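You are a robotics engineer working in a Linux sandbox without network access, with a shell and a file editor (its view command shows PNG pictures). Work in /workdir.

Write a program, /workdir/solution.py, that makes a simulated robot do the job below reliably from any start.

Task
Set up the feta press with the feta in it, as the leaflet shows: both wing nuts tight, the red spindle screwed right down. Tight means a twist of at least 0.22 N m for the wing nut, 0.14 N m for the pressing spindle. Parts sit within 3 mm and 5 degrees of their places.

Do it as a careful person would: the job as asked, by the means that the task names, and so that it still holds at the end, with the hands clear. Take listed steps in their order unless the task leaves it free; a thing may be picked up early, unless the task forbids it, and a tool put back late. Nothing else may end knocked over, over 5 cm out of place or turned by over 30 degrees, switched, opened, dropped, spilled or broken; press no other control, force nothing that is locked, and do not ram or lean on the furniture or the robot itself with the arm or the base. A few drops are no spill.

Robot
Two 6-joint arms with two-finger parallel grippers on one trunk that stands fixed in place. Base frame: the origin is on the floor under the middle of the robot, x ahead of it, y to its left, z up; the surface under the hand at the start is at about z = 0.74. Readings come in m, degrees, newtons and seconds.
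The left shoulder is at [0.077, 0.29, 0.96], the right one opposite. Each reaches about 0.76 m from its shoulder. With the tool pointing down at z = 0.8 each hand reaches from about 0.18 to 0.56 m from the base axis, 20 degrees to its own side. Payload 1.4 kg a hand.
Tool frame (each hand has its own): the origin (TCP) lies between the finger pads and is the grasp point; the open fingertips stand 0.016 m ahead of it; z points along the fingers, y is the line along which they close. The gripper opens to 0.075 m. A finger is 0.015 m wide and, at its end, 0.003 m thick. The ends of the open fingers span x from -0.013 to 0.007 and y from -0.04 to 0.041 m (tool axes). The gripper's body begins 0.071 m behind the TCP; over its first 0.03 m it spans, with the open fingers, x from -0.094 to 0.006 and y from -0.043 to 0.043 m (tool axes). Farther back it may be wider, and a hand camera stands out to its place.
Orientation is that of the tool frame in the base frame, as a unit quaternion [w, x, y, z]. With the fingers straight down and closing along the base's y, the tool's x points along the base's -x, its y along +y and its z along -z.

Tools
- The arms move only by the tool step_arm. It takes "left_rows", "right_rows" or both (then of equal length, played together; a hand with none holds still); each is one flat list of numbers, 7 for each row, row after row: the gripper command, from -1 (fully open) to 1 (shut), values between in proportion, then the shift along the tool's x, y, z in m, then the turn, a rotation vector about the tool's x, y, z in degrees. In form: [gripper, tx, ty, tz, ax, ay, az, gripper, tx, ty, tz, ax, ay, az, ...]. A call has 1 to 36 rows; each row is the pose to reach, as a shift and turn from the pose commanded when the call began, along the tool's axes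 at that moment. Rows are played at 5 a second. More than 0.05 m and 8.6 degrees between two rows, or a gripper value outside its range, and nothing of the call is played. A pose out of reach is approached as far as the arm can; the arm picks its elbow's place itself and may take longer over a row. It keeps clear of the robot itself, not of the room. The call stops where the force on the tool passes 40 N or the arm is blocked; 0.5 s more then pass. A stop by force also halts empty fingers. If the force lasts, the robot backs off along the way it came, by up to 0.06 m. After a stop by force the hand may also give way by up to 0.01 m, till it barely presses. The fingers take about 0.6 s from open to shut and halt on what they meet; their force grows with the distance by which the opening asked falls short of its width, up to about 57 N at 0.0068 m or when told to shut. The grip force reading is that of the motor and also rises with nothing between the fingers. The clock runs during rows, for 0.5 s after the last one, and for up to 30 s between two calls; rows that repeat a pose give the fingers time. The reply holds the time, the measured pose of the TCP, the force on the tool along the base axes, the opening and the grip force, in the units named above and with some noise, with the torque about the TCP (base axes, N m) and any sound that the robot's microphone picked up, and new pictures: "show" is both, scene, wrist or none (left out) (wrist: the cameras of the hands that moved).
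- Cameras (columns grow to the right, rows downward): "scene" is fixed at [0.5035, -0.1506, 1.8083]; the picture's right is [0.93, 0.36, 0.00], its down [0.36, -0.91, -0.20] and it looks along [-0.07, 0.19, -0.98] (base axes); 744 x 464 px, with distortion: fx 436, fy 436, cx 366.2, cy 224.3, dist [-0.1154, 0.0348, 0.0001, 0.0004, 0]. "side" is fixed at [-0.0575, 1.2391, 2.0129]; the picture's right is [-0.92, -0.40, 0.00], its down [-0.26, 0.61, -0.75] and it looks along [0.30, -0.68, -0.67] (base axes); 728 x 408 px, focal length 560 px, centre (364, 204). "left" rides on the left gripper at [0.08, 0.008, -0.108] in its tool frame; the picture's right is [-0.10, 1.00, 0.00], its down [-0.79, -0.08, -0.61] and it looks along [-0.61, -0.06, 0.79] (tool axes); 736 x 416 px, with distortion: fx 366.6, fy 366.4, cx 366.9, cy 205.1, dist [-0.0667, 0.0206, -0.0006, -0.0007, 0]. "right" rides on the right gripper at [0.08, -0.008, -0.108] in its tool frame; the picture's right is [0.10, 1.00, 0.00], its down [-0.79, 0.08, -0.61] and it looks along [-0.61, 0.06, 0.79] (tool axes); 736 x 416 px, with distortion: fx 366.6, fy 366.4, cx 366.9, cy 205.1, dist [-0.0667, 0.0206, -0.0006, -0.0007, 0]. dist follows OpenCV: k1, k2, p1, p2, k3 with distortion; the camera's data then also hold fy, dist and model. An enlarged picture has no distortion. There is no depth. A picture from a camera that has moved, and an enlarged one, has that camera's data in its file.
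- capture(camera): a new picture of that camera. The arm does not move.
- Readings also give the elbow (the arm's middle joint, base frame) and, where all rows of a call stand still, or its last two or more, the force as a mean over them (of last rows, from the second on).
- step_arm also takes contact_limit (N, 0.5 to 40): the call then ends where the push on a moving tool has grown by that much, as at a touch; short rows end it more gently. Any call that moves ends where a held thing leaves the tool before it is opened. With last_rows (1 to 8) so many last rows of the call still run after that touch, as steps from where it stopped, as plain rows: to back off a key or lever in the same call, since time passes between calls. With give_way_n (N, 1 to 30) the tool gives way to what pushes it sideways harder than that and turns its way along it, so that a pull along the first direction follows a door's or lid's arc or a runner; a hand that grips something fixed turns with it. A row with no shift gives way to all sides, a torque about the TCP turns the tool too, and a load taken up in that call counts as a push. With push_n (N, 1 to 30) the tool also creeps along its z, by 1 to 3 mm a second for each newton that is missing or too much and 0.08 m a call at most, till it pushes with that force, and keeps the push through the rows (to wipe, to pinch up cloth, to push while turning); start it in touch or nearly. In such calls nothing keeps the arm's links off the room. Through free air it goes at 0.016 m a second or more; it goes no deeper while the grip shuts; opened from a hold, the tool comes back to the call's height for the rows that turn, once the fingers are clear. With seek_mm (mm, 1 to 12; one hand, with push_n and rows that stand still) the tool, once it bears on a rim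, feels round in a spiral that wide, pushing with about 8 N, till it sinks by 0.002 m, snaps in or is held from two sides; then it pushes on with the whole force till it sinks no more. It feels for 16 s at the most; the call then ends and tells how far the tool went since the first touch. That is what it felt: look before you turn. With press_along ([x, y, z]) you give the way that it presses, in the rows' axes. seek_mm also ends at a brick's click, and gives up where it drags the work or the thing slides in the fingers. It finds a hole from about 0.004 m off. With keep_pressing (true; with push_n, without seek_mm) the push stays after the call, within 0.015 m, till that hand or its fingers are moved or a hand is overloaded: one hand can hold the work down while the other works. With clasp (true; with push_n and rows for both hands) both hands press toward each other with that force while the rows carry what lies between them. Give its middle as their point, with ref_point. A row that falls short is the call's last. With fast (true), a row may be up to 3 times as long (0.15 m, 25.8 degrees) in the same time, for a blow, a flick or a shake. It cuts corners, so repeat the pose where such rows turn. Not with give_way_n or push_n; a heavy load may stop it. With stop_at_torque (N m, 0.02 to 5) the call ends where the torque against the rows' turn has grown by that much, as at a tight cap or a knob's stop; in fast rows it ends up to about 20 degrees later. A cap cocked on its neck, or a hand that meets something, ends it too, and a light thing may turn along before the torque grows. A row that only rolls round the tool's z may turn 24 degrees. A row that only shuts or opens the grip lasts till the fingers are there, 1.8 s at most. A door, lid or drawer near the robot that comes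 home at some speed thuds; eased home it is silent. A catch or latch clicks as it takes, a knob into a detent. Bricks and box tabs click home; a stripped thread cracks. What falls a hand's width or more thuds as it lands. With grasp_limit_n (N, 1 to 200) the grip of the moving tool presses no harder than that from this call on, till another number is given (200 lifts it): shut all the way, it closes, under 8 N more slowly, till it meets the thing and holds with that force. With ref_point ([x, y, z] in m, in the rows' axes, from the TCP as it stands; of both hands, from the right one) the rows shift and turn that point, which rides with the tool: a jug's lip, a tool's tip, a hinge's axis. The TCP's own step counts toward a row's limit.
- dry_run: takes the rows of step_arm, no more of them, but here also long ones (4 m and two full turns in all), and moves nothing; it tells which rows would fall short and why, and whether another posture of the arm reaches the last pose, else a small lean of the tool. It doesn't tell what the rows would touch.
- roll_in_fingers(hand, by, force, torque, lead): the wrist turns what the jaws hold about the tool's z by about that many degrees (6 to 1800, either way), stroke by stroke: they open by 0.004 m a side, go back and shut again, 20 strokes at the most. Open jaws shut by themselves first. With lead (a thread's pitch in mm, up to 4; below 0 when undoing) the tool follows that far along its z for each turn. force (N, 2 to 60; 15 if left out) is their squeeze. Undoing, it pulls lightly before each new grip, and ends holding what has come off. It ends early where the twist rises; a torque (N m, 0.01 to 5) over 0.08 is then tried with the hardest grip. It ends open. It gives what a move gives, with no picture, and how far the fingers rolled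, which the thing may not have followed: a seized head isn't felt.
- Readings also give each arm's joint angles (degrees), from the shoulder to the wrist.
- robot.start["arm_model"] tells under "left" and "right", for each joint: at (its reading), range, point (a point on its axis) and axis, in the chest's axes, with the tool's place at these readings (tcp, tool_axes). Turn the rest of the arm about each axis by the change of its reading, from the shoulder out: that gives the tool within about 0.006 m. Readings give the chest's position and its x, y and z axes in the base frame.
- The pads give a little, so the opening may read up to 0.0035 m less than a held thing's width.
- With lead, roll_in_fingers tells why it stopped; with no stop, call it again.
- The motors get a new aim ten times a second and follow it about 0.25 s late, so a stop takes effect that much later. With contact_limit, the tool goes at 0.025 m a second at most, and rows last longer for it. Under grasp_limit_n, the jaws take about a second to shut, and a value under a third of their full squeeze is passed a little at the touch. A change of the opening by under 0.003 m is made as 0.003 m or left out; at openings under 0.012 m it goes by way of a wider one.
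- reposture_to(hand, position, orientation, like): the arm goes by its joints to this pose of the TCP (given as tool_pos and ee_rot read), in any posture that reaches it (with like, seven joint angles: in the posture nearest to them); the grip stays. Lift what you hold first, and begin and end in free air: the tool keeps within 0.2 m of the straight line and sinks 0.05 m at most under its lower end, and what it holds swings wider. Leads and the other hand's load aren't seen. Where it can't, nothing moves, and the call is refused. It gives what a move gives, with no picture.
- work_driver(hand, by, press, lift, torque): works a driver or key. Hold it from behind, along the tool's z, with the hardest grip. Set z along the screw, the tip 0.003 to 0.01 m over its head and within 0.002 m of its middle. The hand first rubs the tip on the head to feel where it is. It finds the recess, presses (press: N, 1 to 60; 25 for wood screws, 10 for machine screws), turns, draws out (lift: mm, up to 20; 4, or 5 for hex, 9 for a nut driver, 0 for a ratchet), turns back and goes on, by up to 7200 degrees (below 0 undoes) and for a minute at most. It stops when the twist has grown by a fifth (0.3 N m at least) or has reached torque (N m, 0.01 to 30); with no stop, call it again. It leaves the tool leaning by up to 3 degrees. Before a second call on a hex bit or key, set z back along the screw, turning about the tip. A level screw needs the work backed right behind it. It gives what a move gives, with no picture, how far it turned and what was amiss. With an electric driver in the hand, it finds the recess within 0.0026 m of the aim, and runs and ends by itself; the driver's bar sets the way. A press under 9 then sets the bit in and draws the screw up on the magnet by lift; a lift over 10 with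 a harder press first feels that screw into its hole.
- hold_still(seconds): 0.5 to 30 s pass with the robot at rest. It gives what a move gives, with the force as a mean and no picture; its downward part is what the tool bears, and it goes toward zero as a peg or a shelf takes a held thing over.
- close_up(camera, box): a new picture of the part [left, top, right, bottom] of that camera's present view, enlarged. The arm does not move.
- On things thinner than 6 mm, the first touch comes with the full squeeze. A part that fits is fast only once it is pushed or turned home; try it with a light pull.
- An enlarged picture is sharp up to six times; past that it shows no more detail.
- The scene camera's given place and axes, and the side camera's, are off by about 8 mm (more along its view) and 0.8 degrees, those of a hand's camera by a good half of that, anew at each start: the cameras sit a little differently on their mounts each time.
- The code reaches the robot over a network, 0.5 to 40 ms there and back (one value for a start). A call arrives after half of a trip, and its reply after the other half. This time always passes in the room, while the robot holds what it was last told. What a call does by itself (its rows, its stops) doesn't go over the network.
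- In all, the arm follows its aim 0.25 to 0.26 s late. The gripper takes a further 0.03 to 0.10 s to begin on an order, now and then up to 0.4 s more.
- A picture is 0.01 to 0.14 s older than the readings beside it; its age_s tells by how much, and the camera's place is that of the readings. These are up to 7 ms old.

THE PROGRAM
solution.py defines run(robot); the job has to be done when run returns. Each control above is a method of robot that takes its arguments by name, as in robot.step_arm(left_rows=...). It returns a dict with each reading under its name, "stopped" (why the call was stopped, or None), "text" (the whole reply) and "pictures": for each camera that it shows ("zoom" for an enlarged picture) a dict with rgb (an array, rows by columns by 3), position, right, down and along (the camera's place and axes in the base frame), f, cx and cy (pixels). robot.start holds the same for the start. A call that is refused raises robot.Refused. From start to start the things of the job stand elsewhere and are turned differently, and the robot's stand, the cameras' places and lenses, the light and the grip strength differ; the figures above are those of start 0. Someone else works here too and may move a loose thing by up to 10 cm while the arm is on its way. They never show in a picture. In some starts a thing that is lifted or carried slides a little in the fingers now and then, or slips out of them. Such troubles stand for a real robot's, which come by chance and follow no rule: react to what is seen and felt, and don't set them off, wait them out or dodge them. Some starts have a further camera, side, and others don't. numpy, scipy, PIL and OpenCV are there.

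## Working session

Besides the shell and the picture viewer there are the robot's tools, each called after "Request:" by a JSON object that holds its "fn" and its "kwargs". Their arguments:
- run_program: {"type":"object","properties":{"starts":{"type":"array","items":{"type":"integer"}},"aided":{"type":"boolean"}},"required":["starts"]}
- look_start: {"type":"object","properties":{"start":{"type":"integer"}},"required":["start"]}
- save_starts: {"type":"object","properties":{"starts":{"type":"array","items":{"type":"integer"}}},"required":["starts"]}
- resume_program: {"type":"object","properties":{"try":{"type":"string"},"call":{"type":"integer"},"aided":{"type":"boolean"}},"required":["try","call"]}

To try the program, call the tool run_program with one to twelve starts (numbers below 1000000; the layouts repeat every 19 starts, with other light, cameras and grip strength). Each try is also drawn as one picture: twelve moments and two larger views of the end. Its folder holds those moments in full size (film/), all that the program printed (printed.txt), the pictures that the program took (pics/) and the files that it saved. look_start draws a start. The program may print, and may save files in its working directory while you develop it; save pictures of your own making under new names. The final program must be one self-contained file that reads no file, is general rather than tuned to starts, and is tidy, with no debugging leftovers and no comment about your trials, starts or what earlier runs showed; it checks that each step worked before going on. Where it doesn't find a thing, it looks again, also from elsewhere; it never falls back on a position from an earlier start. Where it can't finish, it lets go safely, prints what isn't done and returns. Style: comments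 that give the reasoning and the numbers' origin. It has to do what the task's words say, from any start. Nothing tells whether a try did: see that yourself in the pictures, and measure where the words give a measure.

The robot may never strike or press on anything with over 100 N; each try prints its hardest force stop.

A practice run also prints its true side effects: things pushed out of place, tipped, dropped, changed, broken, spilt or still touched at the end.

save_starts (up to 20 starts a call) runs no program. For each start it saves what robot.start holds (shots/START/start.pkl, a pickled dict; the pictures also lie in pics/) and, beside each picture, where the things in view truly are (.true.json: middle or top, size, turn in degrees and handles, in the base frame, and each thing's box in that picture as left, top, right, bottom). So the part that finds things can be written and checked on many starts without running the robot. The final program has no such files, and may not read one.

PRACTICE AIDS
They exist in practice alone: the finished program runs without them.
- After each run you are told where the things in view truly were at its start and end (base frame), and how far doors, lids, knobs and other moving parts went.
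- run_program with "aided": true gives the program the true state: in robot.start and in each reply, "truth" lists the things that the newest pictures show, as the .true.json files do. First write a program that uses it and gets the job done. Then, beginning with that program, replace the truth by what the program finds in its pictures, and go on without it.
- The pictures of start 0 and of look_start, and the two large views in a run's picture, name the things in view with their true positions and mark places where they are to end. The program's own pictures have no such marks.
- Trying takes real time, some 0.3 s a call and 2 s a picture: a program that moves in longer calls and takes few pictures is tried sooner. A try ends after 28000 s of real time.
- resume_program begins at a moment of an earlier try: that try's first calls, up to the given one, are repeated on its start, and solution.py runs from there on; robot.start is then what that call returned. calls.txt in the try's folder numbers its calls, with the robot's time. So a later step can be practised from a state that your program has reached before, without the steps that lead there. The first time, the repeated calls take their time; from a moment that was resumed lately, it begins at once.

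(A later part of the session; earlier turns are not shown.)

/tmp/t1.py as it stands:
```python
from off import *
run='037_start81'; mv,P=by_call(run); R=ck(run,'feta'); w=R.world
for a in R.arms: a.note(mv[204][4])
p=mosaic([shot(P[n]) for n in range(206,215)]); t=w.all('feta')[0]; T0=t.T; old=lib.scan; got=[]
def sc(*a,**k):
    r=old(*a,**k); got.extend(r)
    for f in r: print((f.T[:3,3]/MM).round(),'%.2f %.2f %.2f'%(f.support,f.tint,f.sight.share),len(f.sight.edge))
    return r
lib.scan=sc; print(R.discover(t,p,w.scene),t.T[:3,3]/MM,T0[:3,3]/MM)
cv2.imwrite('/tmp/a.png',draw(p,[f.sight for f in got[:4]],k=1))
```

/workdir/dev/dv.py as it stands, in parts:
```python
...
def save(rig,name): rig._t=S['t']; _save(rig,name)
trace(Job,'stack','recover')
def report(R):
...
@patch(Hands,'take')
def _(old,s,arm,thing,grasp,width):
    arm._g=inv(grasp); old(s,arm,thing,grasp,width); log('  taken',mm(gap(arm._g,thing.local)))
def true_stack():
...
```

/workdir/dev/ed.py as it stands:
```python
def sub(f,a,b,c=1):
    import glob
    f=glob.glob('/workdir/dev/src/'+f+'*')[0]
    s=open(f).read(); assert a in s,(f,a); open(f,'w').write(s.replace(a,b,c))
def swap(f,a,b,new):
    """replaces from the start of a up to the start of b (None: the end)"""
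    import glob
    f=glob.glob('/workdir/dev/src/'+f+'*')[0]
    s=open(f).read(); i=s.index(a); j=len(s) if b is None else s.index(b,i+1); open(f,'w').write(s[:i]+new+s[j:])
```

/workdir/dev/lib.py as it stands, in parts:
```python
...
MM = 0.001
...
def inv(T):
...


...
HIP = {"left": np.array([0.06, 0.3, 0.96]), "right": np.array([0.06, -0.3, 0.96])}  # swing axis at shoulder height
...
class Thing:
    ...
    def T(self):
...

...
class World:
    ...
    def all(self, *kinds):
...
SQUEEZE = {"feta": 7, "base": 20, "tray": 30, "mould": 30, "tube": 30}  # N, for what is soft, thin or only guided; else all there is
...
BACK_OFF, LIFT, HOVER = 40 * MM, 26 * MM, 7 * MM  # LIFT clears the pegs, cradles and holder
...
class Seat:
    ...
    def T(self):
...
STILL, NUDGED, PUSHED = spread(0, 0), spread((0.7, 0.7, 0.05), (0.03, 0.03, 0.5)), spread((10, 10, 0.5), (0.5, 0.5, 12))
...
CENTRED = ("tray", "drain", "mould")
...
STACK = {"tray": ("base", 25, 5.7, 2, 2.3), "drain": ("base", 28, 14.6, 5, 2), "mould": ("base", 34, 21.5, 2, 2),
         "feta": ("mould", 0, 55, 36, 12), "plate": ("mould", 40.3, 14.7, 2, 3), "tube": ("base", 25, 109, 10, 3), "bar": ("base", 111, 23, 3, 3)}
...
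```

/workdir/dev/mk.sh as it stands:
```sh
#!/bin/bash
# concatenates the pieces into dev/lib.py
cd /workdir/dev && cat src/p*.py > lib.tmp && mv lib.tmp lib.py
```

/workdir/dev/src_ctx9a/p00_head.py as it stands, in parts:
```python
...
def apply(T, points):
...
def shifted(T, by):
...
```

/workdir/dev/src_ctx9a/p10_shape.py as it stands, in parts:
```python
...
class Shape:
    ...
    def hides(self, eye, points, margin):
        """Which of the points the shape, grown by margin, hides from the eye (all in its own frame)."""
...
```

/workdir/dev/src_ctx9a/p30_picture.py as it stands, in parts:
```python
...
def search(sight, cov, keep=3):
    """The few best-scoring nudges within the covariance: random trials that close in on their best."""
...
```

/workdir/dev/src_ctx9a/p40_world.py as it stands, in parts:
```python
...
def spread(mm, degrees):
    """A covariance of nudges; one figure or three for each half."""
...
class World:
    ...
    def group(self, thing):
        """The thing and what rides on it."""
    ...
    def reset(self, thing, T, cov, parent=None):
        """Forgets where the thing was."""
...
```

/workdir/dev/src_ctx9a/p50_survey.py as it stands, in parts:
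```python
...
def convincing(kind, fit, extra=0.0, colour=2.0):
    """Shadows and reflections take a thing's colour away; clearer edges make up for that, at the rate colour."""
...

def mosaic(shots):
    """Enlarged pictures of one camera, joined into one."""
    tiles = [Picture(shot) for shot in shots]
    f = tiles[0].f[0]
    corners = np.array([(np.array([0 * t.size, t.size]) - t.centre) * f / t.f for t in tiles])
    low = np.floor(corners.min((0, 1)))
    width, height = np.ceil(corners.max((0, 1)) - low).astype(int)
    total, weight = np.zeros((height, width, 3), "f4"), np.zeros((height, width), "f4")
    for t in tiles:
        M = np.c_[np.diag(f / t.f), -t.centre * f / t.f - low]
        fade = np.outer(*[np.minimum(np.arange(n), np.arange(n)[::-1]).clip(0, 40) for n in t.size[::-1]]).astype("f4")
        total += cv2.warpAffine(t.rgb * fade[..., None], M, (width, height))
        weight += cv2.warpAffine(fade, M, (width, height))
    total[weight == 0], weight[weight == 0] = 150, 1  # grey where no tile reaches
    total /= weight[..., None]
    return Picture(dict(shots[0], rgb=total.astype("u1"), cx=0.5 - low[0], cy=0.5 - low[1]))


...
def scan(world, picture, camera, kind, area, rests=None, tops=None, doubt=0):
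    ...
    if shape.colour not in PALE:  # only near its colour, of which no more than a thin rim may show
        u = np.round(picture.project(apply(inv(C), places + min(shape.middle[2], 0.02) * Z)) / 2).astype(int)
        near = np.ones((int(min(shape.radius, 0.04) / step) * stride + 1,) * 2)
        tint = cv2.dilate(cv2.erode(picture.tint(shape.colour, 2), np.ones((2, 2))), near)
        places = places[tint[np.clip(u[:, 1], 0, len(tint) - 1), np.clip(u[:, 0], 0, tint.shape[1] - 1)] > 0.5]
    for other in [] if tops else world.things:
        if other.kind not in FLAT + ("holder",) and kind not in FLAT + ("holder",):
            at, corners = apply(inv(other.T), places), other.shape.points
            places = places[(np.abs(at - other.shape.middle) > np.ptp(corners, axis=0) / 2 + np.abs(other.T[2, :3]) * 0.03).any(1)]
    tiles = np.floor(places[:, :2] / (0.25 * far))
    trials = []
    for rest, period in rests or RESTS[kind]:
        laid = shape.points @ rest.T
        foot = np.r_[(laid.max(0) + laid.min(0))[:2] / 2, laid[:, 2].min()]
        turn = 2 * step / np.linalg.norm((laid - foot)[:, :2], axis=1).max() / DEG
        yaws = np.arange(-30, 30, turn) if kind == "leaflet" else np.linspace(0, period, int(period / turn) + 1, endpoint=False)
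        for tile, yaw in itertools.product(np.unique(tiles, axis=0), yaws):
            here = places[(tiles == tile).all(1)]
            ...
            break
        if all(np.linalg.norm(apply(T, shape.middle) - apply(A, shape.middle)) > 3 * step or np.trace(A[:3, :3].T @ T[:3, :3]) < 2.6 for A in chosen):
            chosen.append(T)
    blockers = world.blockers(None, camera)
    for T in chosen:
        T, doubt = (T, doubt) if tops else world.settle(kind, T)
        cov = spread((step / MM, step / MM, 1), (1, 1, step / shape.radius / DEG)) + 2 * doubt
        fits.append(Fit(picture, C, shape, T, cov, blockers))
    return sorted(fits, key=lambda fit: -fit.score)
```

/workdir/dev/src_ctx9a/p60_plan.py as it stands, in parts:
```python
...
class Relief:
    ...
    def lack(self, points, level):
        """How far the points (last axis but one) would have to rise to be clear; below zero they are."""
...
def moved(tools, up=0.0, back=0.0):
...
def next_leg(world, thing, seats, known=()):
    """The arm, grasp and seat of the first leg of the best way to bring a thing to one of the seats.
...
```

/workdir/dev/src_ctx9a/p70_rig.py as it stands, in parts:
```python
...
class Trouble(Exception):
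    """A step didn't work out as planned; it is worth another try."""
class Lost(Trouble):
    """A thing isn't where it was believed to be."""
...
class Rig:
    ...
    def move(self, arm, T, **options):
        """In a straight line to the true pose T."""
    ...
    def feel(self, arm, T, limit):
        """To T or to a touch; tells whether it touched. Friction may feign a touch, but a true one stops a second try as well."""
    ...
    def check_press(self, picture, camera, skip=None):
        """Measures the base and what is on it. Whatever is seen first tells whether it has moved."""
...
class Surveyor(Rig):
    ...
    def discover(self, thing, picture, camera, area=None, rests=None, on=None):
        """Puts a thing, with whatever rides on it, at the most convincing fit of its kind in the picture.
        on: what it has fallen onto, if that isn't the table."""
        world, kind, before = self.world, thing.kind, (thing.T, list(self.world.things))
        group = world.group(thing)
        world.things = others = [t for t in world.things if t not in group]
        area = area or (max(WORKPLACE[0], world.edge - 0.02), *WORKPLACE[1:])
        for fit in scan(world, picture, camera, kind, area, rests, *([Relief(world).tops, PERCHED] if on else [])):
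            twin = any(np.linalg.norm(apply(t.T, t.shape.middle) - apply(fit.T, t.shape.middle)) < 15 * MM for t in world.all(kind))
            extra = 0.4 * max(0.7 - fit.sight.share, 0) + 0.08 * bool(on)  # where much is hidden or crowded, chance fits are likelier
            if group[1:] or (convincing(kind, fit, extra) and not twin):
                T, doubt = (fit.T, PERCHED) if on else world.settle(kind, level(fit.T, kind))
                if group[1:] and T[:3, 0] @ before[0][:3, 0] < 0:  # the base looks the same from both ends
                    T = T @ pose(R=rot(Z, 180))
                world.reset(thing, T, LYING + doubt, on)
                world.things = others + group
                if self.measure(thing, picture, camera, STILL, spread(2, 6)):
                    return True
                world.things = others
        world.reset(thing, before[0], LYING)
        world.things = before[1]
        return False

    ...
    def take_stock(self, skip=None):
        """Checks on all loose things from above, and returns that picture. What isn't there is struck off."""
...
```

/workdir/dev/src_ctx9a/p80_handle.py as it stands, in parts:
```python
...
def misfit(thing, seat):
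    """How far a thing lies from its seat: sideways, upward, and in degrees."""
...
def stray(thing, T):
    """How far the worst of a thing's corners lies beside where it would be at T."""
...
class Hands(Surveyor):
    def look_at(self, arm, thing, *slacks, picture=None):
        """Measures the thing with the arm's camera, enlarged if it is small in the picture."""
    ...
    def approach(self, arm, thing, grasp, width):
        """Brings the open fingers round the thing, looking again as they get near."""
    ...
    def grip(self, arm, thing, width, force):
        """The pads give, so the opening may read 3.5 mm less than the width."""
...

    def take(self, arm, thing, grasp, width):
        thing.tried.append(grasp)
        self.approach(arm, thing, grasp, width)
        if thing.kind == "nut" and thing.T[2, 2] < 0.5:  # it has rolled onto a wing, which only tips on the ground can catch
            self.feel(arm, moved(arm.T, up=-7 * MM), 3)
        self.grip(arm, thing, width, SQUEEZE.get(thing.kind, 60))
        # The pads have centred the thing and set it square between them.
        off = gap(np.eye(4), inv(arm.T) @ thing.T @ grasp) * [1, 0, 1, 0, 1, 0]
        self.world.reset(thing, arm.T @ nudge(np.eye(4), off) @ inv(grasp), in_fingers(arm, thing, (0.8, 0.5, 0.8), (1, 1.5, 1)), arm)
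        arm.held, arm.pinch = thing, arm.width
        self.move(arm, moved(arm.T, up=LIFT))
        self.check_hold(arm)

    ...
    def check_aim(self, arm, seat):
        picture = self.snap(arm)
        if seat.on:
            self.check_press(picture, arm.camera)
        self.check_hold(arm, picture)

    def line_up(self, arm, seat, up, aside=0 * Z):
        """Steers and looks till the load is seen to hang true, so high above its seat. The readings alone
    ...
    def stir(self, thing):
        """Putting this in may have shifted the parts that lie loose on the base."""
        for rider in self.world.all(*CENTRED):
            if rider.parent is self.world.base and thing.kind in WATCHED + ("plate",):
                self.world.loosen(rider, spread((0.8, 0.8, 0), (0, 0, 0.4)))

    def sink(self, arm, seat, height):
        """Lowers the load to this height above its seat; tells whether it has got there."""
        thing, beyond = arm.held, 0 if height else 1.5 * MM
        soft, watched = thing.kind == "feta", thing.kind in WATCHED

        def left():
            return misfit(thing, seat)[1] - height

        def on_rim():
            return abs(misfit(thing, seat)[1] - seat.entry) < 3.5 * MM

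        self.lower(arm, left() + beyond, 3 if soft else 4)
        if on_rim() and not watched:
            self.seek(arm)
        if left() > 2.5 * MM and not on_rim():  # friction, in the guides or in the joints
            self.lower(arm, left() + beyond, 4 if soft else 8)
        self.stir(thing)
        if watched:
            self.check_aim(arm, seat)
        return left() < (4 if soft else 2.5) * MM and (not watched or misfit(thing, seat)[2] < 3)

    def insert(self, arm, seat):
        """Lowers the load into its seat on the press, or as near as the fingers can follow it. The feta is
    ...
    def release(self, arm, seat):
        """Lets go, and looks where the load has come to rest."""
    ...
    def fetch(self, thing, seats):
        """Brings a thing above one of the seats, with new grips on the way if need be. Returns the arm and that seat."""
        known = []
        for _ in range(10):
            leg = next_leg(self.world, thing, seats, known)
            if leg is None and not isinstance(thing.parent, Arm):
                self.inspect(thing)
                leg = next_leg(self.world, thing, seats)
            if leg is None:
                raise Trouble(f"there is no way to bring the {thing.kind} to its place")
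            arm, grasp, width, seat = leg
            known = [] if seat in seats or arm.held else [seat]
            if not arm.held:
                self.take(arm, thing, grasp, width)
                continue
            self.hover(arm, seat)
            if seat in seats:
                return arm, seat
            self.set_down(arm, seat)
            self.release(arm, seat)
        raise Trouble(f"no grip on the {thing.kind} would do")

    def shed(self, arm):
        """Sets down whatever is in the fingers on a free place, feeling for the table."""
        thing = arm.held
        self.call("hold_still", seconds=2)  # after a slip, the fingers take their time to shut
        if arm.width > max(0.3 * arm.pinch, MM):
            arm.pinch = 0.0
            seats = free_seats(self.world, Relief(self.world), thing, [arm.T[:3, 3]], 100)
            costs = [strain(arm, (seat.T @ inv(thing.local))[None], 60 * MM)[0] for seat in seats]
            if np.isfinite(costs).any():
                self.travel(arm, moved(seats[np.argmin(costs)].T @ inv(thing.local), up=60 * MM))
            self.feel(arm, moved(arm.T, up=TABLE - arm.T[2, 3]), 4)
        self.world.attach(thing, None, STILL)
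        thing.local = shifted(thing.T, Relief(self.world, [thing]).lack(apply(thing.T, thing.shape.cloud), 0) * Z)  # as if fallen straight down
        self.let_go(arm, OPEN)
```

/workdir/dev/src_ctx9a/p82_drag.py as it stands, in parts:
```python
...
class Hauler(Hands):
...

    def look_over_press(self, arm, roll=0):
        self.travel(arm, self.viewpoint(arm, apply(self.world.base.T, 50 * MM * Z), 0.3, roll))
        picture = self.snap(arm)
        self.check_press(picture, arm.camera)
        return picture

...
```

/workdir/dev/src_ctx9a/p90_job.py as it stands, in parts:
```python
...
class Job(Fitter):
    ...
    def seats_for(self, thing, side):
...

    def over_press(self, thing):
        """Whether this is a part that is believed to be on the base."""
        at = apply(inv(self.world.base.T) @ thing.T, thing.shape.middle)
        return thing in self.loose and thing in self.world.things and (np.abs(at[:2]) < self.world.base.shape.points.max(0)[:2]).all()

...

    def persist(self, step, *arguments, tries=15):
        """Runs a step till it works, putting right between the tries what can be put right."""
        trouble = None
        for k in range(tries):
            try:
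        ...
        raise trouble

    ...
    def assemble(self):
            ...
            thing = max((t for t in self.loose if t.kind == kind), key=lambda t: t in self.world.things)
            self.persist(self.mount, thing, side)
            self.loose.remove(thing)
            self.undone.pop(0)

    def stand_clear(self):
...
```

View /workdir/runs/037_start81/film.png

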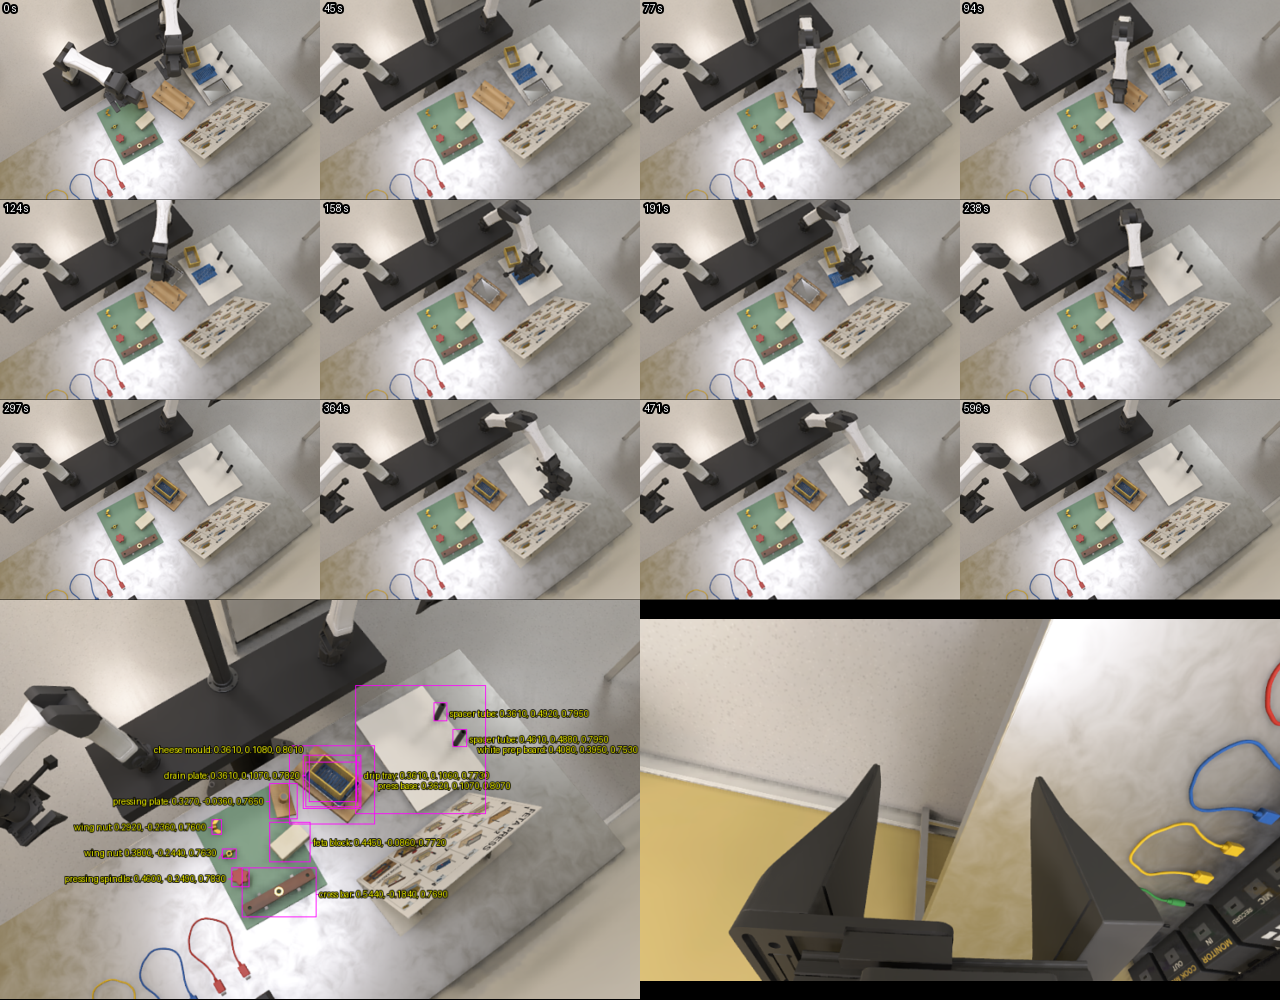

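```bash
cd /workdir/dev; f() { ./lg $1 $2 $3 200 | grep -v "route rows\|steer miss\|see base\|see tray\|see drain\|see tube\|see plate\|see feta\|see mould\|see bar\|see spindle\|see green\|line_up" | sed 's/ M \[[^]]*\]//' | cut -c1-165; echo; }; f 037_start83 355 368; f 037_start84 364 378; f 037_start90 316 333; f 037_start85 551 567
```

```text
 355 536.6 step l 1 {'grasp_limit_n': 200} p [420.2 -86.7 840.] q [-49 63 42 67 27 -74] w54.6 g0 F [-0.99, 1.32, 0.05] 
 356 537.7 step l 3 p [425.6 -84.6 794.7] q [-49 64 49 57 27 -73] w54.6 g0 F [-0.6, 0.6, 0.1] 
 357 537.7 see nut left f366 True [0.80 0.98 n211] [0.80 0.98 n211] d [-0.9 0.3 -0.5 -0. -0. -0.1]
 358 537.7 see nut left f1384 True [0.75 0.99 n211] d [-0.2 -0. 0.1 -0. 0. -0.1]
 359 538.9 step l 2 p [427.6 -83.6 788.5] q [-48 64 51 55 27 -72] w54.6 g0 F [-0.7, 0.8, 1.0] 
 360 540.4 step l 2 {'contact_limit': 5} p [437. -80.2 770.5] q [-47 67 50 53 27 -71] w54.6 g0 F [-1.6, 1.7, 0.1] 
 361 541.3 step l 2 p [437. -80.1 770.5] q [-47 67 50 53 27 -71] w54.6 g0 F [-1.4, 1.5, 0.1] 
 362 542.3 step l 2 {'contact_limit': 3} p [437.4 -80.1 770.8] q [-48 67 50 53 27 -71] w54.5 g0 F [-0.7, 0.6, 1.9] STOP stopped in row 2 (left hand): touch; the comm
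 363 543.4 step l 2 {'contact_limit': 3} p [437.4 -80.1 770.7] q [-48 67 50 53 27 -71] w54.6 g0 F [-0.1, -0.1, 1.6] STOP stopped in row 2 (left hand): touch; the com
 364 544.8 step l 1 {'grasp_limit_n': 60} p [437.6 -80.1 770.7] q [-48 67 50 53 27 -71] w39.7 g50 F [-0.33, -0.27, 2.02] 
 365 545.7 step l 2 p [437. -79.8 793.2] q [-48 65 47 57 27 -71] w39.7 g50 F [1.0, -0.1, -1.2] 
 366 545.7 see nut left f366 True [0.83 0.93 n200] [0.83 0.93 n200] d [0.5 0.1 0.6 -0.2 0. -0.3]
 367 545.7 see nut left f1331 True [0.78 0.96 n200] d [-0.1 -0. 0. -0.1 0.1 0.]
 367 545.7 taken [-0.3 -0.1 -0.6 0.3 0.5 0.1]
 367 545.7 leg nut left grasp [3. 9. 22.5] z [-0.27, -0.82, -0.51] y [-0.95, 0.31, 0.0] via [374.8 -65.8 755.4] cpu 3.0
 367 545.7 >> hover left 
 368 551.9 step l 36 p [394.2 -41.5 899.5] q [-53 40 74 46 29 -9] w0.0 g38 F [1.9, -2.4, 0.1] STOP stopped in row 13 (left hand): the held thing left the tool; the c
 368 551.9 text: heard: thud
 368 551.9 !! hover the nut has slipped
 368 551.9 !! start_thread the nut has slipped
 368 551.9 TROUBLE the nut has slipped
 368 551.9 >> recover 
 368 551.9 >> shed left

 364 468.2 step r 2 p [380.5 -62.9 787.9] q [30 37 102 36 29 -83] w55.0 g0 F [-1.4, -0.7, 0.8] 
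 365 469.1 step r 2 p [379.1 -63.4 787.1] q [31 37 102 36 29 -83] w55.0 g0 F [0.9, 0.2, -0.2] 
 366 470.6 step r 2 {'contact_limit': 5} p [375. -52.6 773.] q [32 39 103 32 29 -81] w55.0 g0 F [0.5, 0.1, 0.4] 
 367 471.5 step r 2 p [375.3 -53.4 770.2] q [32 39 102 33 29 -81] w55.0 g0 F [-1.4, -0.6, 0.4] 
 368 472.4 step r 2 {'contact_limit': 3} p [375. -53. 770.3] q [32 39 102 33 29 -81] w55.0 g0 F [0.2, -0.2, 2.0] STOP stopped in row 1 (right hand): touch; the comma
 369 473.4 step r 2 {'contact_limit': 3} p [374.4 -52.7 770.1] q [32 39 102 33 29 -81] w55.0 g0 F [-0.2, -0.2, 3.1] STOP stopped in row 2 (right hand): touch; the co
 370 474.9 step r 1 {'grasp_limit_n': 60} p [374.4 -53.1 770.3] q [32 39 103 32 29 -81] w39.7 g56 F [0.27, -0.38, 2.99] 
 371 475.8 step r 2 p [374.4 -52.9 793.9] q [32 36 101 37 29 -81] w39.7 g56 F [0.1, -0.6, -1.0] 
 372 475.8 see nut right f366 True [0.82 0.94 n201] [0.82 0.95 n199] d [-0.3 1. 0.4 0.1 0.3 -0.1]
 373 475.8 see nut right f1312 True [0.77 0.97 n201] d [-0. 0.1 -0. 0. -0. 0.]
 373 475.8 taken [-0.3 -0.1 -0.6 -0.1 0.1 0.1]
 373 475.8 leg nut right grasp [-3.1 9.2 22.5] z [0.27, -0.82, -0.5] y [-0.95, -0.31, 0.0] via [355.3 50.2 755.5] cpu 3.2
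 373 475.8 >> hover right 
 374 483.3 step r 17 p [352.8 48.5 805.7] q [67 53 82 44 -38 -82] w39.7 g55 F [-0.4, -1.45, 0.01] 
 375 483.3 see nut right f366 True [0.80 0.97 n200] [0.80 1.00 n200] d [0. 0. -0.4 -0.3 0.1 -0.3]
 376 483.3 see nut right f1315 True [0.78 0.99 n201] d [0. 0. 0. 0.1 -0.1 -0.1]
 376 483.3 aim [-0.8 1.1 25.6 -0.1 0.2 -0.] stray 1.3 infingers [-0.5 -0.1 -0.3 -0.4 0.3 0.3]
 376 483.3 >> set_down right 
 377 484.5 step r 2 p [353.2 47.6 784.8] q [67 56 83 41 -38 -82] w39.7 g55 F [0.3, -0.3, -0.2] 
 378 485.5 step r 2 {'contact_limit': 3} p [353.4 47.1 780.] q [67 57 83 40 -38 -82] w15.7 g54 F [0.0, -1.9, 1.5] STOP stopped in row 2 (right hand): the held thing 
 378 485.5 !! set_down the nut has slipped
 378 485.5 !! start_thread the nut has slipped
 378 485.5 TROUBLE the nut has slipped
 378 485.5 >> recover 
 378 485.5 >> shed right

 316 483.3 step r 3 p [413.1 -226.9 790.6] q [26 56 79 70 -22 -49] w47.9 g0 F [0.3, -0.4, 0.3] 
 317 483.3 see nut right f366 True [0.81 0.96 n160] [0.81 0.97 n160] d [-0.1 0.1 0.1 -0.1 -0.2 0.1]
 318 483.3 see nut right f1434 True [0.77 0.98 n167] d [0. 0. 0.3 0.1 -0.4 -0.]
 319 484.6 step r 2 p [412.4 -229.3 784.6] q [25 56 80 68 -22 -50] w47.9 g0 F [0.4, 0.4, 0.7] 
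 320 485.5 step r 2 p [413.4 -230.3 785.7] q [25 56 80 68 -22 -50] w47.9 g0 F [0.2, -0.2, -0.5] 
 321 487.0 step r 2 {'contact_limit': 5} p [410. -239.8 772.2] q [24 56 83 64 -23 -50] w47.9 g0 F [1.5, -0.8, 0.6] 
 322 487.9 step r 2 p [411.1 -240.5 771.] q [24 57 83 64 -23 -50] w47.9 g0 F [-0.8, 0.4, 3.6] 
 323 488.9 step r 2 p [410.6 -241.4 771.1] q [24 56 83 64 -23 -50] w47.9 g0 F [1.2, 0.8, 3.1] 
 324 489.8 step r 2 p [410.8 -240.4 770.8] q [24 57 83 65 -23 -50] w47.9 g0 F [-1.0, -0.4, 3.5] 
 325 490.8 step r 2 p [410.3 -240.6 770.5] q [24 56 83 64 -23 -51] w47.9 g0 F [1.4, 2.3, 4.5] 
 326 491.8 step r 2 {'contact_limit': 3} p [410.2 -242.4 771.5] q [24 56 83 64 -24 -51] w47.9 g0 F [-0.2, 0.5, 0.3] STOP stopped in row 2 (right hand): touch; the co
 327 492.8 step r 2 {'contact_limit': 3} p [409.9 -242.6 771.4] q [24 57 83 64 -24 -51] w47.9 g1 F [1.3, 0.6, 0.2] STOP stopped in row 2 (right hand): touch; the com
 328 493.9 step r 1 {'grasp_limit_n': 60} p [410.1 -243.6 773.1] q [24 56 83 65 -24 -51] w0.0 g39 F [0.13, 0.23, 1.73] 
 329 495.1 step r 1 p [410.7 -242.4 771.9] q [24 57 83 65 -24 -51] w47.9 g0 F [-1.06, -0.14, 0.43] 
 330 496.0 step r 2 p [415.4 -222.5 803.8] q [27 55 77 73 -23 -49] w47.9 g0 F [-0.2, -0.2, -0.6] 
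 330 496.0 !! take the fingers missed the nut
 330 496.0 !! start_thread the fingers missed the nut
 330 496.0 TROUBLE the fingers missed the nut
 330 496.0 >> recover 
 330 496.0 >> start_thread nut 
 330 496.0 leg nut right grasp [-3.4 10.5 21.1] z [0.29, -0.88, -0.38] y [0.95, 0.31, 0.0] via [436.4 15.4 743.5] cpu 3.2
 330 496.0 >> take right nut 
 331 500.8 step r 5 p [414.4 -226.7 842.8] q [24 45 82 72 -17 -52] w47.9 g0 F [0.96, 0.85, -0.48] 
 332 500.8 see nut right f366 False [0.08 0.00 n163] [0.32 0.51 n213] d [0. 0. -0. -0. 0. -0.]
 333 500.8 see nut right f1444 False [0.06 0.00 n162] [0.30 0.92 n32] d [0. 0. -0. -0. 0. -0.]
 333 500.8 !! take the nut isn't where it was
 333 500.8 !! start_thread the nut isn't where it was
 333 500.8 TROUBLE the nut isn't where it was
 333 500.8 >> recover 
 333 500.8 >> find_again nut
 333 500.8 >> take_stock nut

 551 847.0 step l 1 {'grasp_limit_n': 200} p [375.2 -86.2 844.2] q [-40 53 64 59 -22 -97] w54.9 g0 F [0.13, -0.54, 0.02] 
 552 848.1 step l 3 p [369.9 -87.4 798.4] q [-41 55 71 49 -22 -98] w54.9 g0 F [-0.5, 0.1, 0.5] 
 553 849.0 step l 2 p [370.1 -87.4 794.9] q [-41 56 72 48 -22 -99] w54.9 g0 F [-1.3, 1.3, -0.1] 
 554 849.0 see nut left f366 True [0.77 0.95 n159] [0.80 0.96 n157] d [-0.1 -0.9 -0.2 -0.2 0. 0.2]
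 555 849.0 see nut left f1365 True [0.72 0.97 n159] d [-0. 0.1 -0.4 -0. -0.2 -0.]
 556 850.2 step l 2 p [369. -88.2 788.] q [-41 56 73 46 -22 -99] w54.9 g0 F [1.5, -1.6, -0.2] 
 557 851.1 step l 2 p [369.9 -89.2 790.2] q [-41 56 72 47 -22 -99] w54.9 g0 F [1.8, -1.3, 0.0] 
 558 852.7 step l 2 {'contact_limit': 5} p [363.6 -95.6 775.4] q [-42 57 74 44 -22 -100] w54.9 g0 F [0.1, 0.4, 0.0] 
 559 853.6 step l 2 p [364.7 -95.4 772.1] q [-42 58 73 44 -22 -100] w54.6 g0 F [-1.5, 1.3, 1.6] 
 560 854.5 step l 2 {'contact_limit': 3} p [364.2 -96.1 772.7] q [-42 58 73 44 -23 -100] w54.6 g0 F [0.4, 0.0, 1.5] STOP stopped in row 2 (left hand): touch; the com
 561 855.4 step l 2 {'contact_limit': 3} p [363.4 -96.5 772.8] q [-42 58 73 44 -23 -100] w54.9 g0 F [1.3, -1.1, 1.0] STOP stopped in row 2 (left hand): touch; the co
 562 856.8 step l 1 {'grasp_limit_n': 60} p [363.1 -96.2 773.2] q [-42 58 73 44 -23 -100] w0.0 g40 F [0.36, 0.08, 0.62] 
 563 857.7 step l 1 p [364. -96.6 773.7] q [-42 58 72 44 -23 -100] w47.6 g0 F [-1.04, 0.91, 0.26] 
 564 858.6 step l 2 p [373.2 -83.5 808.] q [-40 55 71 51 -23 -98] w47.6 g0 F [-0.4, -0.8, -0.8] 
 564 858.6 !! take the fingers missed the nut
 564 858.6 !! start_thread the fingers missed the nut
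 564 858.6 TROUBLE the fingers missed the nut
 564 858.6 >> recover 
 564 858.6 >> start_thread nut 
 564 858.6 leg nut left grasp [-3.2 9.9 22.5] z [0.27, -0.82, -0.5] y [0.95, 0.31, 0.0] via [423.7 -57.8 755.5] cpu 3.3
 564 858.6 >> take left nut 
 565 863.2 step l 4 p [376.7 -76.4 839.8] q [-37 52 72 52 -29 -95] w47.6 g0 F [1.22, -0.58, -0.72] 
 566 863.2 see nut left f366 False [0.20 0.00 n213] [0.46 0.33 n159] d [0. -0. 0. -0. -0. -0.]
 567 863.2 see nut left f1439 False [0.17 0.00 n213] [0.18 0.00 n112] d [0. -0. 0. -0. -0. -0.]
 567 863.2 !! take the nut isn't where it was
 567 863.2 !! start_thread the nut isn't where it was
 567 863.2 TROUBLE the nut isn't where it was
 567 863.2 >> recover 
 567 863.2 >> find_again nut
 567 863.2 >> take_stock nut
```

```bash
cd /workdir/dev; for r in ../runs/035_* ../runs/037_*; do grep -A40 "TROUBLE the fingers missed the nut" $r/log.txt | grep -m1 -o "^ *[0-9]*" | tr '\n' ' '; done; echo; grep -c "take .* nut" ../runs/03[57]_*/log.txt | tr '\n' ' '; echo; f() { ./lg $1 $2 $3 200 | grep "see nut\|leg \|>> \|TROU\|grasp_lim\|taken" | sed 's/ M \[[^]]*\]//' | cut -c1-165; echo; }; f 037_start90 333 366; f 037_start85 567 600;  f 037_start92 665 715; cd ../runs; python3 ../dev/mont.py /tmp/a.jpg 3 0.7 037_start90/ov/0317_nut.jpg 037_start90/ov/0332_nut.jpg 037_start90/ov/0318_nut.jpg 037_start85/ov/0554_nut.jpg 037_start85/ov/0566_nut.jpg 037_start85/ov/0555_nut.jpg 2>&1 | tail -1; ls 037_start90/ov | sed -n '/031[0-9]\|033/p' | tr '\n' ' '
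```

```text
 854  564  330  676 
../runs/035_start57/log.txt:9 ../runs/035_start58/log.txt:9 ../runs/035_start60/log.txt:8 ../runs/035_start63/log.txt:9 ../runs/035_start66/log.txt:0 ../runs/035_start67/log.txt:11 ../runs/035_start70/log.txt:0 ../runs/035_start71/log.txt:9 ../runs/035_start73/log.txt:12 ../runs/035_start74/log.txt:10 ../runs/037_start78/log.txt:7 ../runs/037_start80/log.txt:3 ../runs/037_start81/log.txt:0 ../runs/037_start83/log.txt:7 ../runs/037_start84/log.txt:8 ../runs/037_start85/log.txt:13 ../runs/037_start87/log.txt:6 ../runs/037_start89/log.txt:8 ../runs/037_start90/log.txt:9 ../runs/037_start92/log.txt:14 
 333 500.8 see nut right f1444 False [0.06 0.00 n162] [0.30 0.92 n32] d [0. 0. -0. -0. 0. -0.]
 333 500.8 TROUBLE the nut isn't where it was
 333 500.8 >> recover 
 333 500.8 >> find_again nut
 333 500.8 >> take_stock nut
 342 511.5 see nut scene f1435 True [0.72 1.00 n209] [0.73 1.00 n209] d [-0.1 0. -0.1 0.5 0.2 -0.1]
 342 511.5 see nut scene f1435 True [0.71 0.97 n179] [0.79 0.96 n179] d [1.4 -0.7 -0.2 5.6 12.4 -6.7]
 342 511.5 >> start_thread nut 
 342 511.5 leg nut right grasp [-2.6 8.1 25.] z [0.22, -0.67, -0.71] y [-0.95, -0.31, -0.0] via [359.1 -45.4 743.5] cpu 3.2
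 342 511.5 >> take right nut 
 344 524.1 see nut right f366 True [0.81 0.97 n212] [0.81 0.97 n212] d [0.8 -0.3 0.3 3.6 2. -1.6]
 345 524.1 see nut right f1400 True [0.76 0.99 n203] d [-0. -0.2 0.2 0.2 -0.2 -0.1]
 346 525.2 step r 1 {'grasp_limit_n': 200} p [374.6 -308.4 835.8] q [-16 8 138 15 38 -61] w54.9 g0 F [-0.57, 0.18, 0.19] 
 348 526.3 see nut right f366 True [0.79 0.82 n212] [0.78 0.80 n205] d [0.6 0.1 0.1 0.3 -0.1 0.]
 349 526.3 see nut right f1452 True [0.77 0.85 n212] d [-0.2 -0.4 0.2 0. -0.1 -0.]
 355 533.5 step r 1 {'grasp_limit_n': 60} p [393.5 -288.2 769.3] q [-13 25 140 -7 41 -53] w39.5 g51 F [-0.2, 0.28, 0.1] 
 357 534.5 see nut right f366 True [0.77 0.73 n211] [0.77 0.73 n210] d [-0.3 -0.4 0.1 -0. 0.2 -0.1]
 358 534.5 see nut right f1456 True [0.72 0.70 n214] d [-0.2 -0.4 0.1 0.1 -0.1 -0.]
 358 534.5 taken [1.8 -0.1 -1.7 -0. 1.3 0.2]
 358 534.5 leg nut right grasp [-2.5 7.6 22.7] z [0.21, -0.66, -0.72] y [-0.95, -0.31, 0.0] via [359.1 -45.4 743.5] cpu 3.4
 358 534.5 >> hover right 
 360 543.9 see nut right f366 True [0.80 0.74 n212] [0.81 0.75 n203] d [-0. -0.1 -0.2 -0.5 0.2 0.]
 361 543.9 see nut right f1456 True [0.75 0.75 n213] d [0.1 -0.1 0.4 0. -0. -0.1]
 361 543.9 >> set_down right 
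 363 546.1 >> release right 
 366 548.0 see nut right f366 True [0.74 0.75 n208] [0.76 0.75 n204] d [-0.9 0.9 -0.4 0.4 0.8 1.1]

 567 863.2 see nut left f1439 False [0.17 0.00 n213] [0.18 0.00 n112] d [0. -0. 0. -0. -0. -0.]
 567 863.2 TROUBLE the nut isn't where it was
 567 863.2 >> recover 
 567 863.2 >> find_again nut
 567 863.2 >> take_stock nut
 579 872.3 see nut scene f1547 True [0.78 0.75 n157] [0.80 0.67 n159] d [0. -0.1 0. -0. 0. -0.1]
 579 872.3 >> start_thread nut 
 579 872.3 leg nut right grasp [0. 12. 16.5] z [0.0, -1.0, -0.0] y [-1.0, -0.0, -0.0] via [465.2 -177.7 760.5] cpu 10.3
 579 872.3 >> take right nut 
 581 889.2 see nut right f366 True [0.58 0.90 n205] [0.72 0.97 n215] d [0.6 -0.4 -1.2 -9. -9.4 1.8]
 582 889.2 see nut right f1436 True [0.73 0.95 n208] d [-0.2 0.1 0.3 -6. 0.2 -0.9]
 582 889.2 TROUBLE the nut lies otherwise than planned
 582 889.2 >> recover 
 582 889.2 >> start_thread nut 
 582 889.2 leg nut right grasp [3.7 11.4 16.5] z [-0.31, -0.95, -0.0] y [-0.95, 0.31, -0.0] via [416.6 -174.9 760.5] cpu 9.8
 582 889.2 >> take right nut 
 584 900.8 see nut right f366 True [0.70 0.96 n211] [0.70 0.97 n208] d [-0.7 0.8 -0.2 -0.7 -0.3 -0.3]
 585 900.8 see nut right f1436 True [0.74 0.95 n208] d [-0.2 0. 0.2 -0.4 0.2 0.1]
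 586 902.1 step r 1 {'grasp_limit_n': 200} p [302. -155.9 833.4] q [30 19 117 43 1 1] w54.9 g0 F [0.7, 0.38, 0.05] 
 588 903.2 see nut right f366 True [0.74 0.98 n219] [0.76 0.98 n219] d [0.7 0.7 -0.2 -0.2 -0.2 0.]
 589 903.2 see nut right f1445 True [0.75 0.98 n219] d [-0.2 -0.1 0.4 -0.2 0.1 0.]
 595 910.3 step r 1 {'grasp_limit_n': 60} p [301.6 -152.8 758.2] q [31 31 121 27 0 2] w39.5 g54 F [-0.46, -0.15, 1.08] 
 597 911.2 see nut right f366 True [0.73 0.98 n198] [0.73 0.98 n198] d [0.5 0.8 1.1 0.1 -0.2 1.]
 598 911.2 see nut right f1337 True [0.78 0.98 n197] d [-0.3 -0.1 0.5 0.1 -0.2 0.4]
 598 911.2 taken [-0.7 0.5 -3.6 0.1 -0.9 -1.4]
 598 911.2 leg nut right grasp [2.7 8.2 17.1] z [-0.31, -0.95, 0.02] y [-0.95, 0.31, -0.02] via [476.1 -76.6 760.5] cpu 10.7
 598 911.2 >> hover right 
 600 926.1 see nut right f366 True [0.76 0.96 n197] [0.76 0.96 n195] d [-0.1 -0.1 -0. 0. -0.2 0.1]

 666 1011.0 see nut left f366 True [0.73 0.95 n220] [0.74 0.95 n219] d [-2.1 -1.1 -0.3 -0. 0. -0.]
 667 1011.0 see nut left f1369 True [0.75 0.95 n220] d [-0.5 0.3 0.4 -0.1 0. -0.2]
 674 1019.0 step l 1 {'grasp_limit_n': 60} p [387. -175.7 779.1] q [-58 64 54 32 13 -24] w2.9 g59 F [-0.49, 0.76, 0.18] 
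 676 1021.0 TROUBLE the fingers missed the nut
 676 1021.0 >> recover 
 676 1021.0 >> start_thread nut 
 676 1021.0 leg nut left grasp [1.9 5.7 26.9] z [-0.15, -0.48, -0.87] y [0.95, -0.31, 0.0] direct cpu 0.4
 676 1021.0 >> take left nut 
 678 1022.8 see nut left f366 False [0.25 0.19 n219] [0.49 0.77 n221] d [-0. 0. 0. -0. 0. -0.]
 679 1022.8 see nut left f1425 False [0.17 0.22 n221] [0.39 0.52 n221] d [-0. 0. 0. -0. 0. -0.]
 679 1022.8 TROUBLE the nut isn't where it was
 679 1022.8 >> recover 
 679 1022.8 >> find_again nut
 679 1022.8 >> take_stock nut
 694 1033.5 see nut scene f1261 True [0.78 0.94 n232] [0.79 0.94 n231] d [-0. 0.1 -0. -0. 0. 0.1]
 694 1033.5 >> start_thread nut 
 694 1033.5 leg nut right grasp [0. 0. 19.] z [0.0, 0.0, -1.0] y [-0.0, -1.0, -0.0] via [356.2 61.1 741.8] cpu 4.4
 694 1033.5 >> take right nut 
 696 1047.4 see nut right f366 True [0.77 0.95 n191] [0.78 0.95 n193] d [-0.1 -0.9 -0.1 0. -0. 0.7]
 697 1047.4 see nut right f1164 True [0.70 0.85 n191] d [-0.1 -0. 0.2 -0. 0. 0.2]
 698 1049.1 step r 1 {'grasp_limit_n': 200} p [405.5 -182.1 846.7] q [15 35 90 57 -3 43] w31.0 g0 F [-0.21, 0.17, 0.01] 
 701 1051.2 see nut right f366 True [0.72 0.98 n228] [0.72 0.98 n190] d [0. 1.2 -0.1 -0. -0. 0.1]
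 702 1051.2 see nut right f1034 True [0.70 0.97 n228] d [-0.2 0. 0.2 -0. 0.1 -0.1]
 707 1057.0 step r 1 {'grasp_limit_n': 60} p [406.3 -184. 769.6] q [14 43 95 43 -3 43] w15.8 g59 F [0.6, 0.33, -0.15] 
 709 1057.9 see nut right f366 True [0.70 0.98 n186] [0.70 0.98 n186] d [0.4 0. 0.2 0.1 -0.2 -0.1]
 710 1057.9 see nut right f976 True [0.70 0.94 n188] d [-0.2 0.1 0.3 -0.1 0.4 0.]
 710 1057.9 taken [-0.4 0.2 -1.8 0.1 0.2 0.1]
 710 1057.9 leg nut right grasp [0.4 0.2 17.2] z [-0.0, -0.0, -1.0] y [0.0, -1.0, 0.0] via [354.4 44.5 741.8] cpu 4.0
 710 1057.9 >> hover right 
 711 1064.2 TROUBLE the nut has slipped
 711 1064.2 >> recover 
 711 1064.2 >> shed right
 714 1068.8 >> find_again nut
 714 1068.8 >> take_stock nut

AttributeError: 'NoneType' object has no attribute 'shape'
0311_bar.jpg 0311_mould.jpg 0313_nut.jpg 0317_nut.jpg 0332_nut.jpg 0333_nut.jpg 
```

```bash
cd /workdir/dev; export PYTHONPATH=.:$PYTHONPATH; cat > /tmp/e.py <<'EOF'
from ed import *
# hidden candidates
sub('p50','''            places = places[(np.abs(at - other.shape.middle) > np.ptp(corners, axis=0) / 2 + np.abs(other.T[2, :3]) * 0.03).any(1)]
''','''            free = (np.abs(at - other.shape.middle) > np.ptp(corners, axis=0) / 2 + np.abs(other.T[2, :3]) * 0.03).any(1)
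            if other.kind == "leaflet":  # its print would fit anything
                free &= ~other.shape.hides(apply(inv(other.T), C[:3, 3]), at + 0.02 * Z, 0)
            places = places[free]
''')
sub('p50','    return sorted(fits, key=lambda fit: -fit.score)','    return sorted(fits, key=lambda fit: fluke(fit) - fit.score)')
sub('p50','def mosaic(shots):','''def fluke(fit):
    """How much clearer a fit has to be if much of the thing would be hidden: the few edges left may fit by chance."""
    return 2 * max(0.7 - fit.sight.share, 0) ** 2


def mosaic(shots):''')
sub('p70','''            extra = 0.4 * max(0.7 - fit.sight.share, 0) + 0.08 * bool(on)  # where much is hidden or crowded, chance fits are likelier
            if group[1:] or (convincing(kind, fit, extra) and not twin):''','''            if group[1:] or (convincing(kind, fit, fluke(fit) + 0.08 * bool(on)) and not twin):  # the press is full of edges''')
# gentle first closing on a nut; take with a chosen lift
swap('p80','    def take(self','        self.grip(arm, thing, width, SQUEEZE','''    def take(self, arm, thing, grasp, width, lift=LIFT):
        thing.tried.append(grasp)
        self.approach(arm, thing, grasp, width)
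        if thing.kind == "nut":
            if thing.T[2, 2] < 0.5:  # it has rolled onto a wing, which only tips on the ground can catch
                self.feel(arm, moved(arm.T, up=-7 * MM), 3)
            self.grip(arm, thing, width, 7)  # slowly at first: a wing that slips at speed would flick it away
''')
sub('p80','self.move(arm, moved(arm.T, up=LIFT))','self.move(arm, moved(arm.T, up=lift))')
sub('p80','for rider in self.world.all(*CENTRED):','for rider in self.world.all(*CENTRED, "plate"):')
sub('p80','(not watched or misfit(thing, seat)[2] < 3)','(not watched or misfit(thing, seat)[2] < (2 if soft else 3))')
sub('p80','''                raise Trouble(f"there is no way to bring the {thing.kind} to its place")''','''                raise Lost(thing, "can't be brought to its place from where it seems to be")''')
sub('p80','''        thing.local = shifted(thing.T, Relief(self.world, [thing]).lack(apply(thing.T, thing.shape.cloud), 0) * Z)  # as if fallen straight down
''','''        lack = Relief(self.world, [thing]).lack(apply(thing.T, thing.shape.cloud), 0)
        thing.local = shifted(thing.T, min(lack, 0) * Z)  # as if fallen straight down
''')
sub('p82','''    def look_over_press(self, arm, roll=0):''','''    def look_over_press(self, arm, roll=0, skip=None):''')
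sub('p82','''        self.check_press(picture, arm.camera)
        return picture''','''        self.check_press(picture, arm.camera, skip)
        return picture''')
swap('p90','    def over_press(self','    def persist(self','''    def centre_mould(self):
        """The feta and the plate may have pushed the mould aside on their way in, and with their own play in it
        would then be 3 mm off. They follow it back."""
        mould = self.world.all("mould")[0]
        seat = min(self.seats_for(mould, 0), key=lambda seat: stray(mould, seat.T))
        for _ in range(3):
            leg = misfit(mould, seat)[0] > 1.3 * MM and next_leg(self.world, mould, [seat])
            if not leg:
                break
            arm, grasp, width, _ = leg
            if not arm.held:
                self.take(arm, mould, grasp, width, lift=3 * MM)
            self.stir(mould)
            self.line_up(arm, seat, 1.5 * MM)
            self.release(arm, seat)

    def over_press(self, thing):
        """Whether this is a part that is believed to be on the base."""
        base = self.world.base
        at = apply(inv(base.T) @ thing.T, thing.shape.middle)
        return thing is not base and thing in self.world.things and (np.abs(at[:2]) < base.shape.points.max(0)[:2]).all()

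    def find_on_press(self, thing):
        """Looks from two sides whether the thing is on the press: dropped into its place, where it was believed
        to be, or anywhere."""
        world, base, (kind, side) = self.world, self.world.base, self.undone[0]
        arm = min((arm for arm in self.arms if not arm.held), key=lambda arm: np.linalg.norm(HIP[arm.hand] - base.T[:3, 3]))
        guesses = [(inv(base.T) @ thing.T, spread(10, 12))] * int(self.over_press(thing))
        if guesses and thing.kind == kind in STACK:
            seat = min(self.seats_for(thing, side), key=lambda seat: stray(thing, seat.T))
            guesses.insert(0, (inv(base.T) @ seat.T, spread(6, 14 if kind == "feta" else 3)))
        for roll in (-60, 60):
            picture, (x, y) = self.look_over_press(arm, roll, thing), base.T[:2, 3]
            for guess, slack in guesses:
                world.reset(thing, base.T @ guess, spread(1, 2), base)
                if self.look_at(arm, thing, STILL, slack, picture=picture):
                    return True
            if self.discover(thing, picture, arm.camera, (x - 0.14, x + 0.14, y - 0.14, y + 0.14), on=base):
                return True
        return False

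    def find_again(self, thing, wary=False):
        """Finds a lost thing. What has moved it may have moved others as well. wary: the scene camera may have
        mistaken something for it, so only a close look counts."""
        world, near = self.world, thing.T[:3, 3]
        if self.over_press(thing) and self.find_on_press(thing):
            return
        picture = self.take_stock(thing)
        if not ((not wary and self.discover(thing, picture, world.scene)) or self.search(thing, near)
                or (thing is not world.base and self.find_on_press(thing))):
            raise Lost(thing, "isn't to be found")

    def recover(self, trouble, again):
        """again: whether the last tries have failed too; then a load is put down, to be taken anew."""
        lost = getattr(trouble, "thing", None)
        for arm in self.arms:
            if arm.held and (arm.held is lost or again):
                self.shed(arm)
        if isinstance(trouble, Blocked):
            self.take_stock()
        if lost:
            self.find_again(lost, again)

''')
sub('p90','''            self.persist(self.mount, thing, side)
''','''            self.persist(self.mount, thing, side)
            if kind == "plate":
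                self.persist(self.centre_mould)
''')
EOF
python3 /tmp/e.py; ./mk.sh; sed -i "s/^trace(Job,'stack','recover')/trace(Job,'stack','recover','centre_mould')/; s/^def _(old,s,arm,thing,grasp,width):/def _(old,s,arm,thing,grasp,width,**k):/; s/arm._g=inv(grasp); old(s,arm,thing,grasp,width);/arm._g=inv(grasp); old(s,arm,thing,grasp,width,**k);/" dv.py; python3 -c "import dv"; python3 /tmp/t1.py; grep "CHECKPOINT plate" ../runs/037_start8[047]/log.txt
```

```text
[446. -84. 751.] 0.74 0.99 1.00 121
[606. 309. 746.] 0.62 0.98 0.66 84
[537. 470. 752.] 0.53 1.00 1.00 125
[606. 346. 740.] 0.56 0.96 0.60 76
[537. 470. 752.] 0.51 1.00 1.00 124
[615. 435. 740.] 0.47 1.00 0.71 89
[610. 396. 740.] 0.44 0.98 0.58 73
[399. 236. 740.] 0.45 0.98 1.00 120
[609. 362. 740.] 0.43 0.99 0.57 71
[602. 258. 740.] 0.35 0.96 0.67 83
True [446.29 -83.99 752.  ] [447.3  -83.89 752.48]
../runs/037_start80/log.txt: 234  336.7 CHECKPOINT plate after call 234
../runs/037_start84/log.txt: 200  253.2 CHECKPOINT plate after call 200
../runs/037_start87/log.txt: 213  299.0 CHECKPOINT plate after call 213
```

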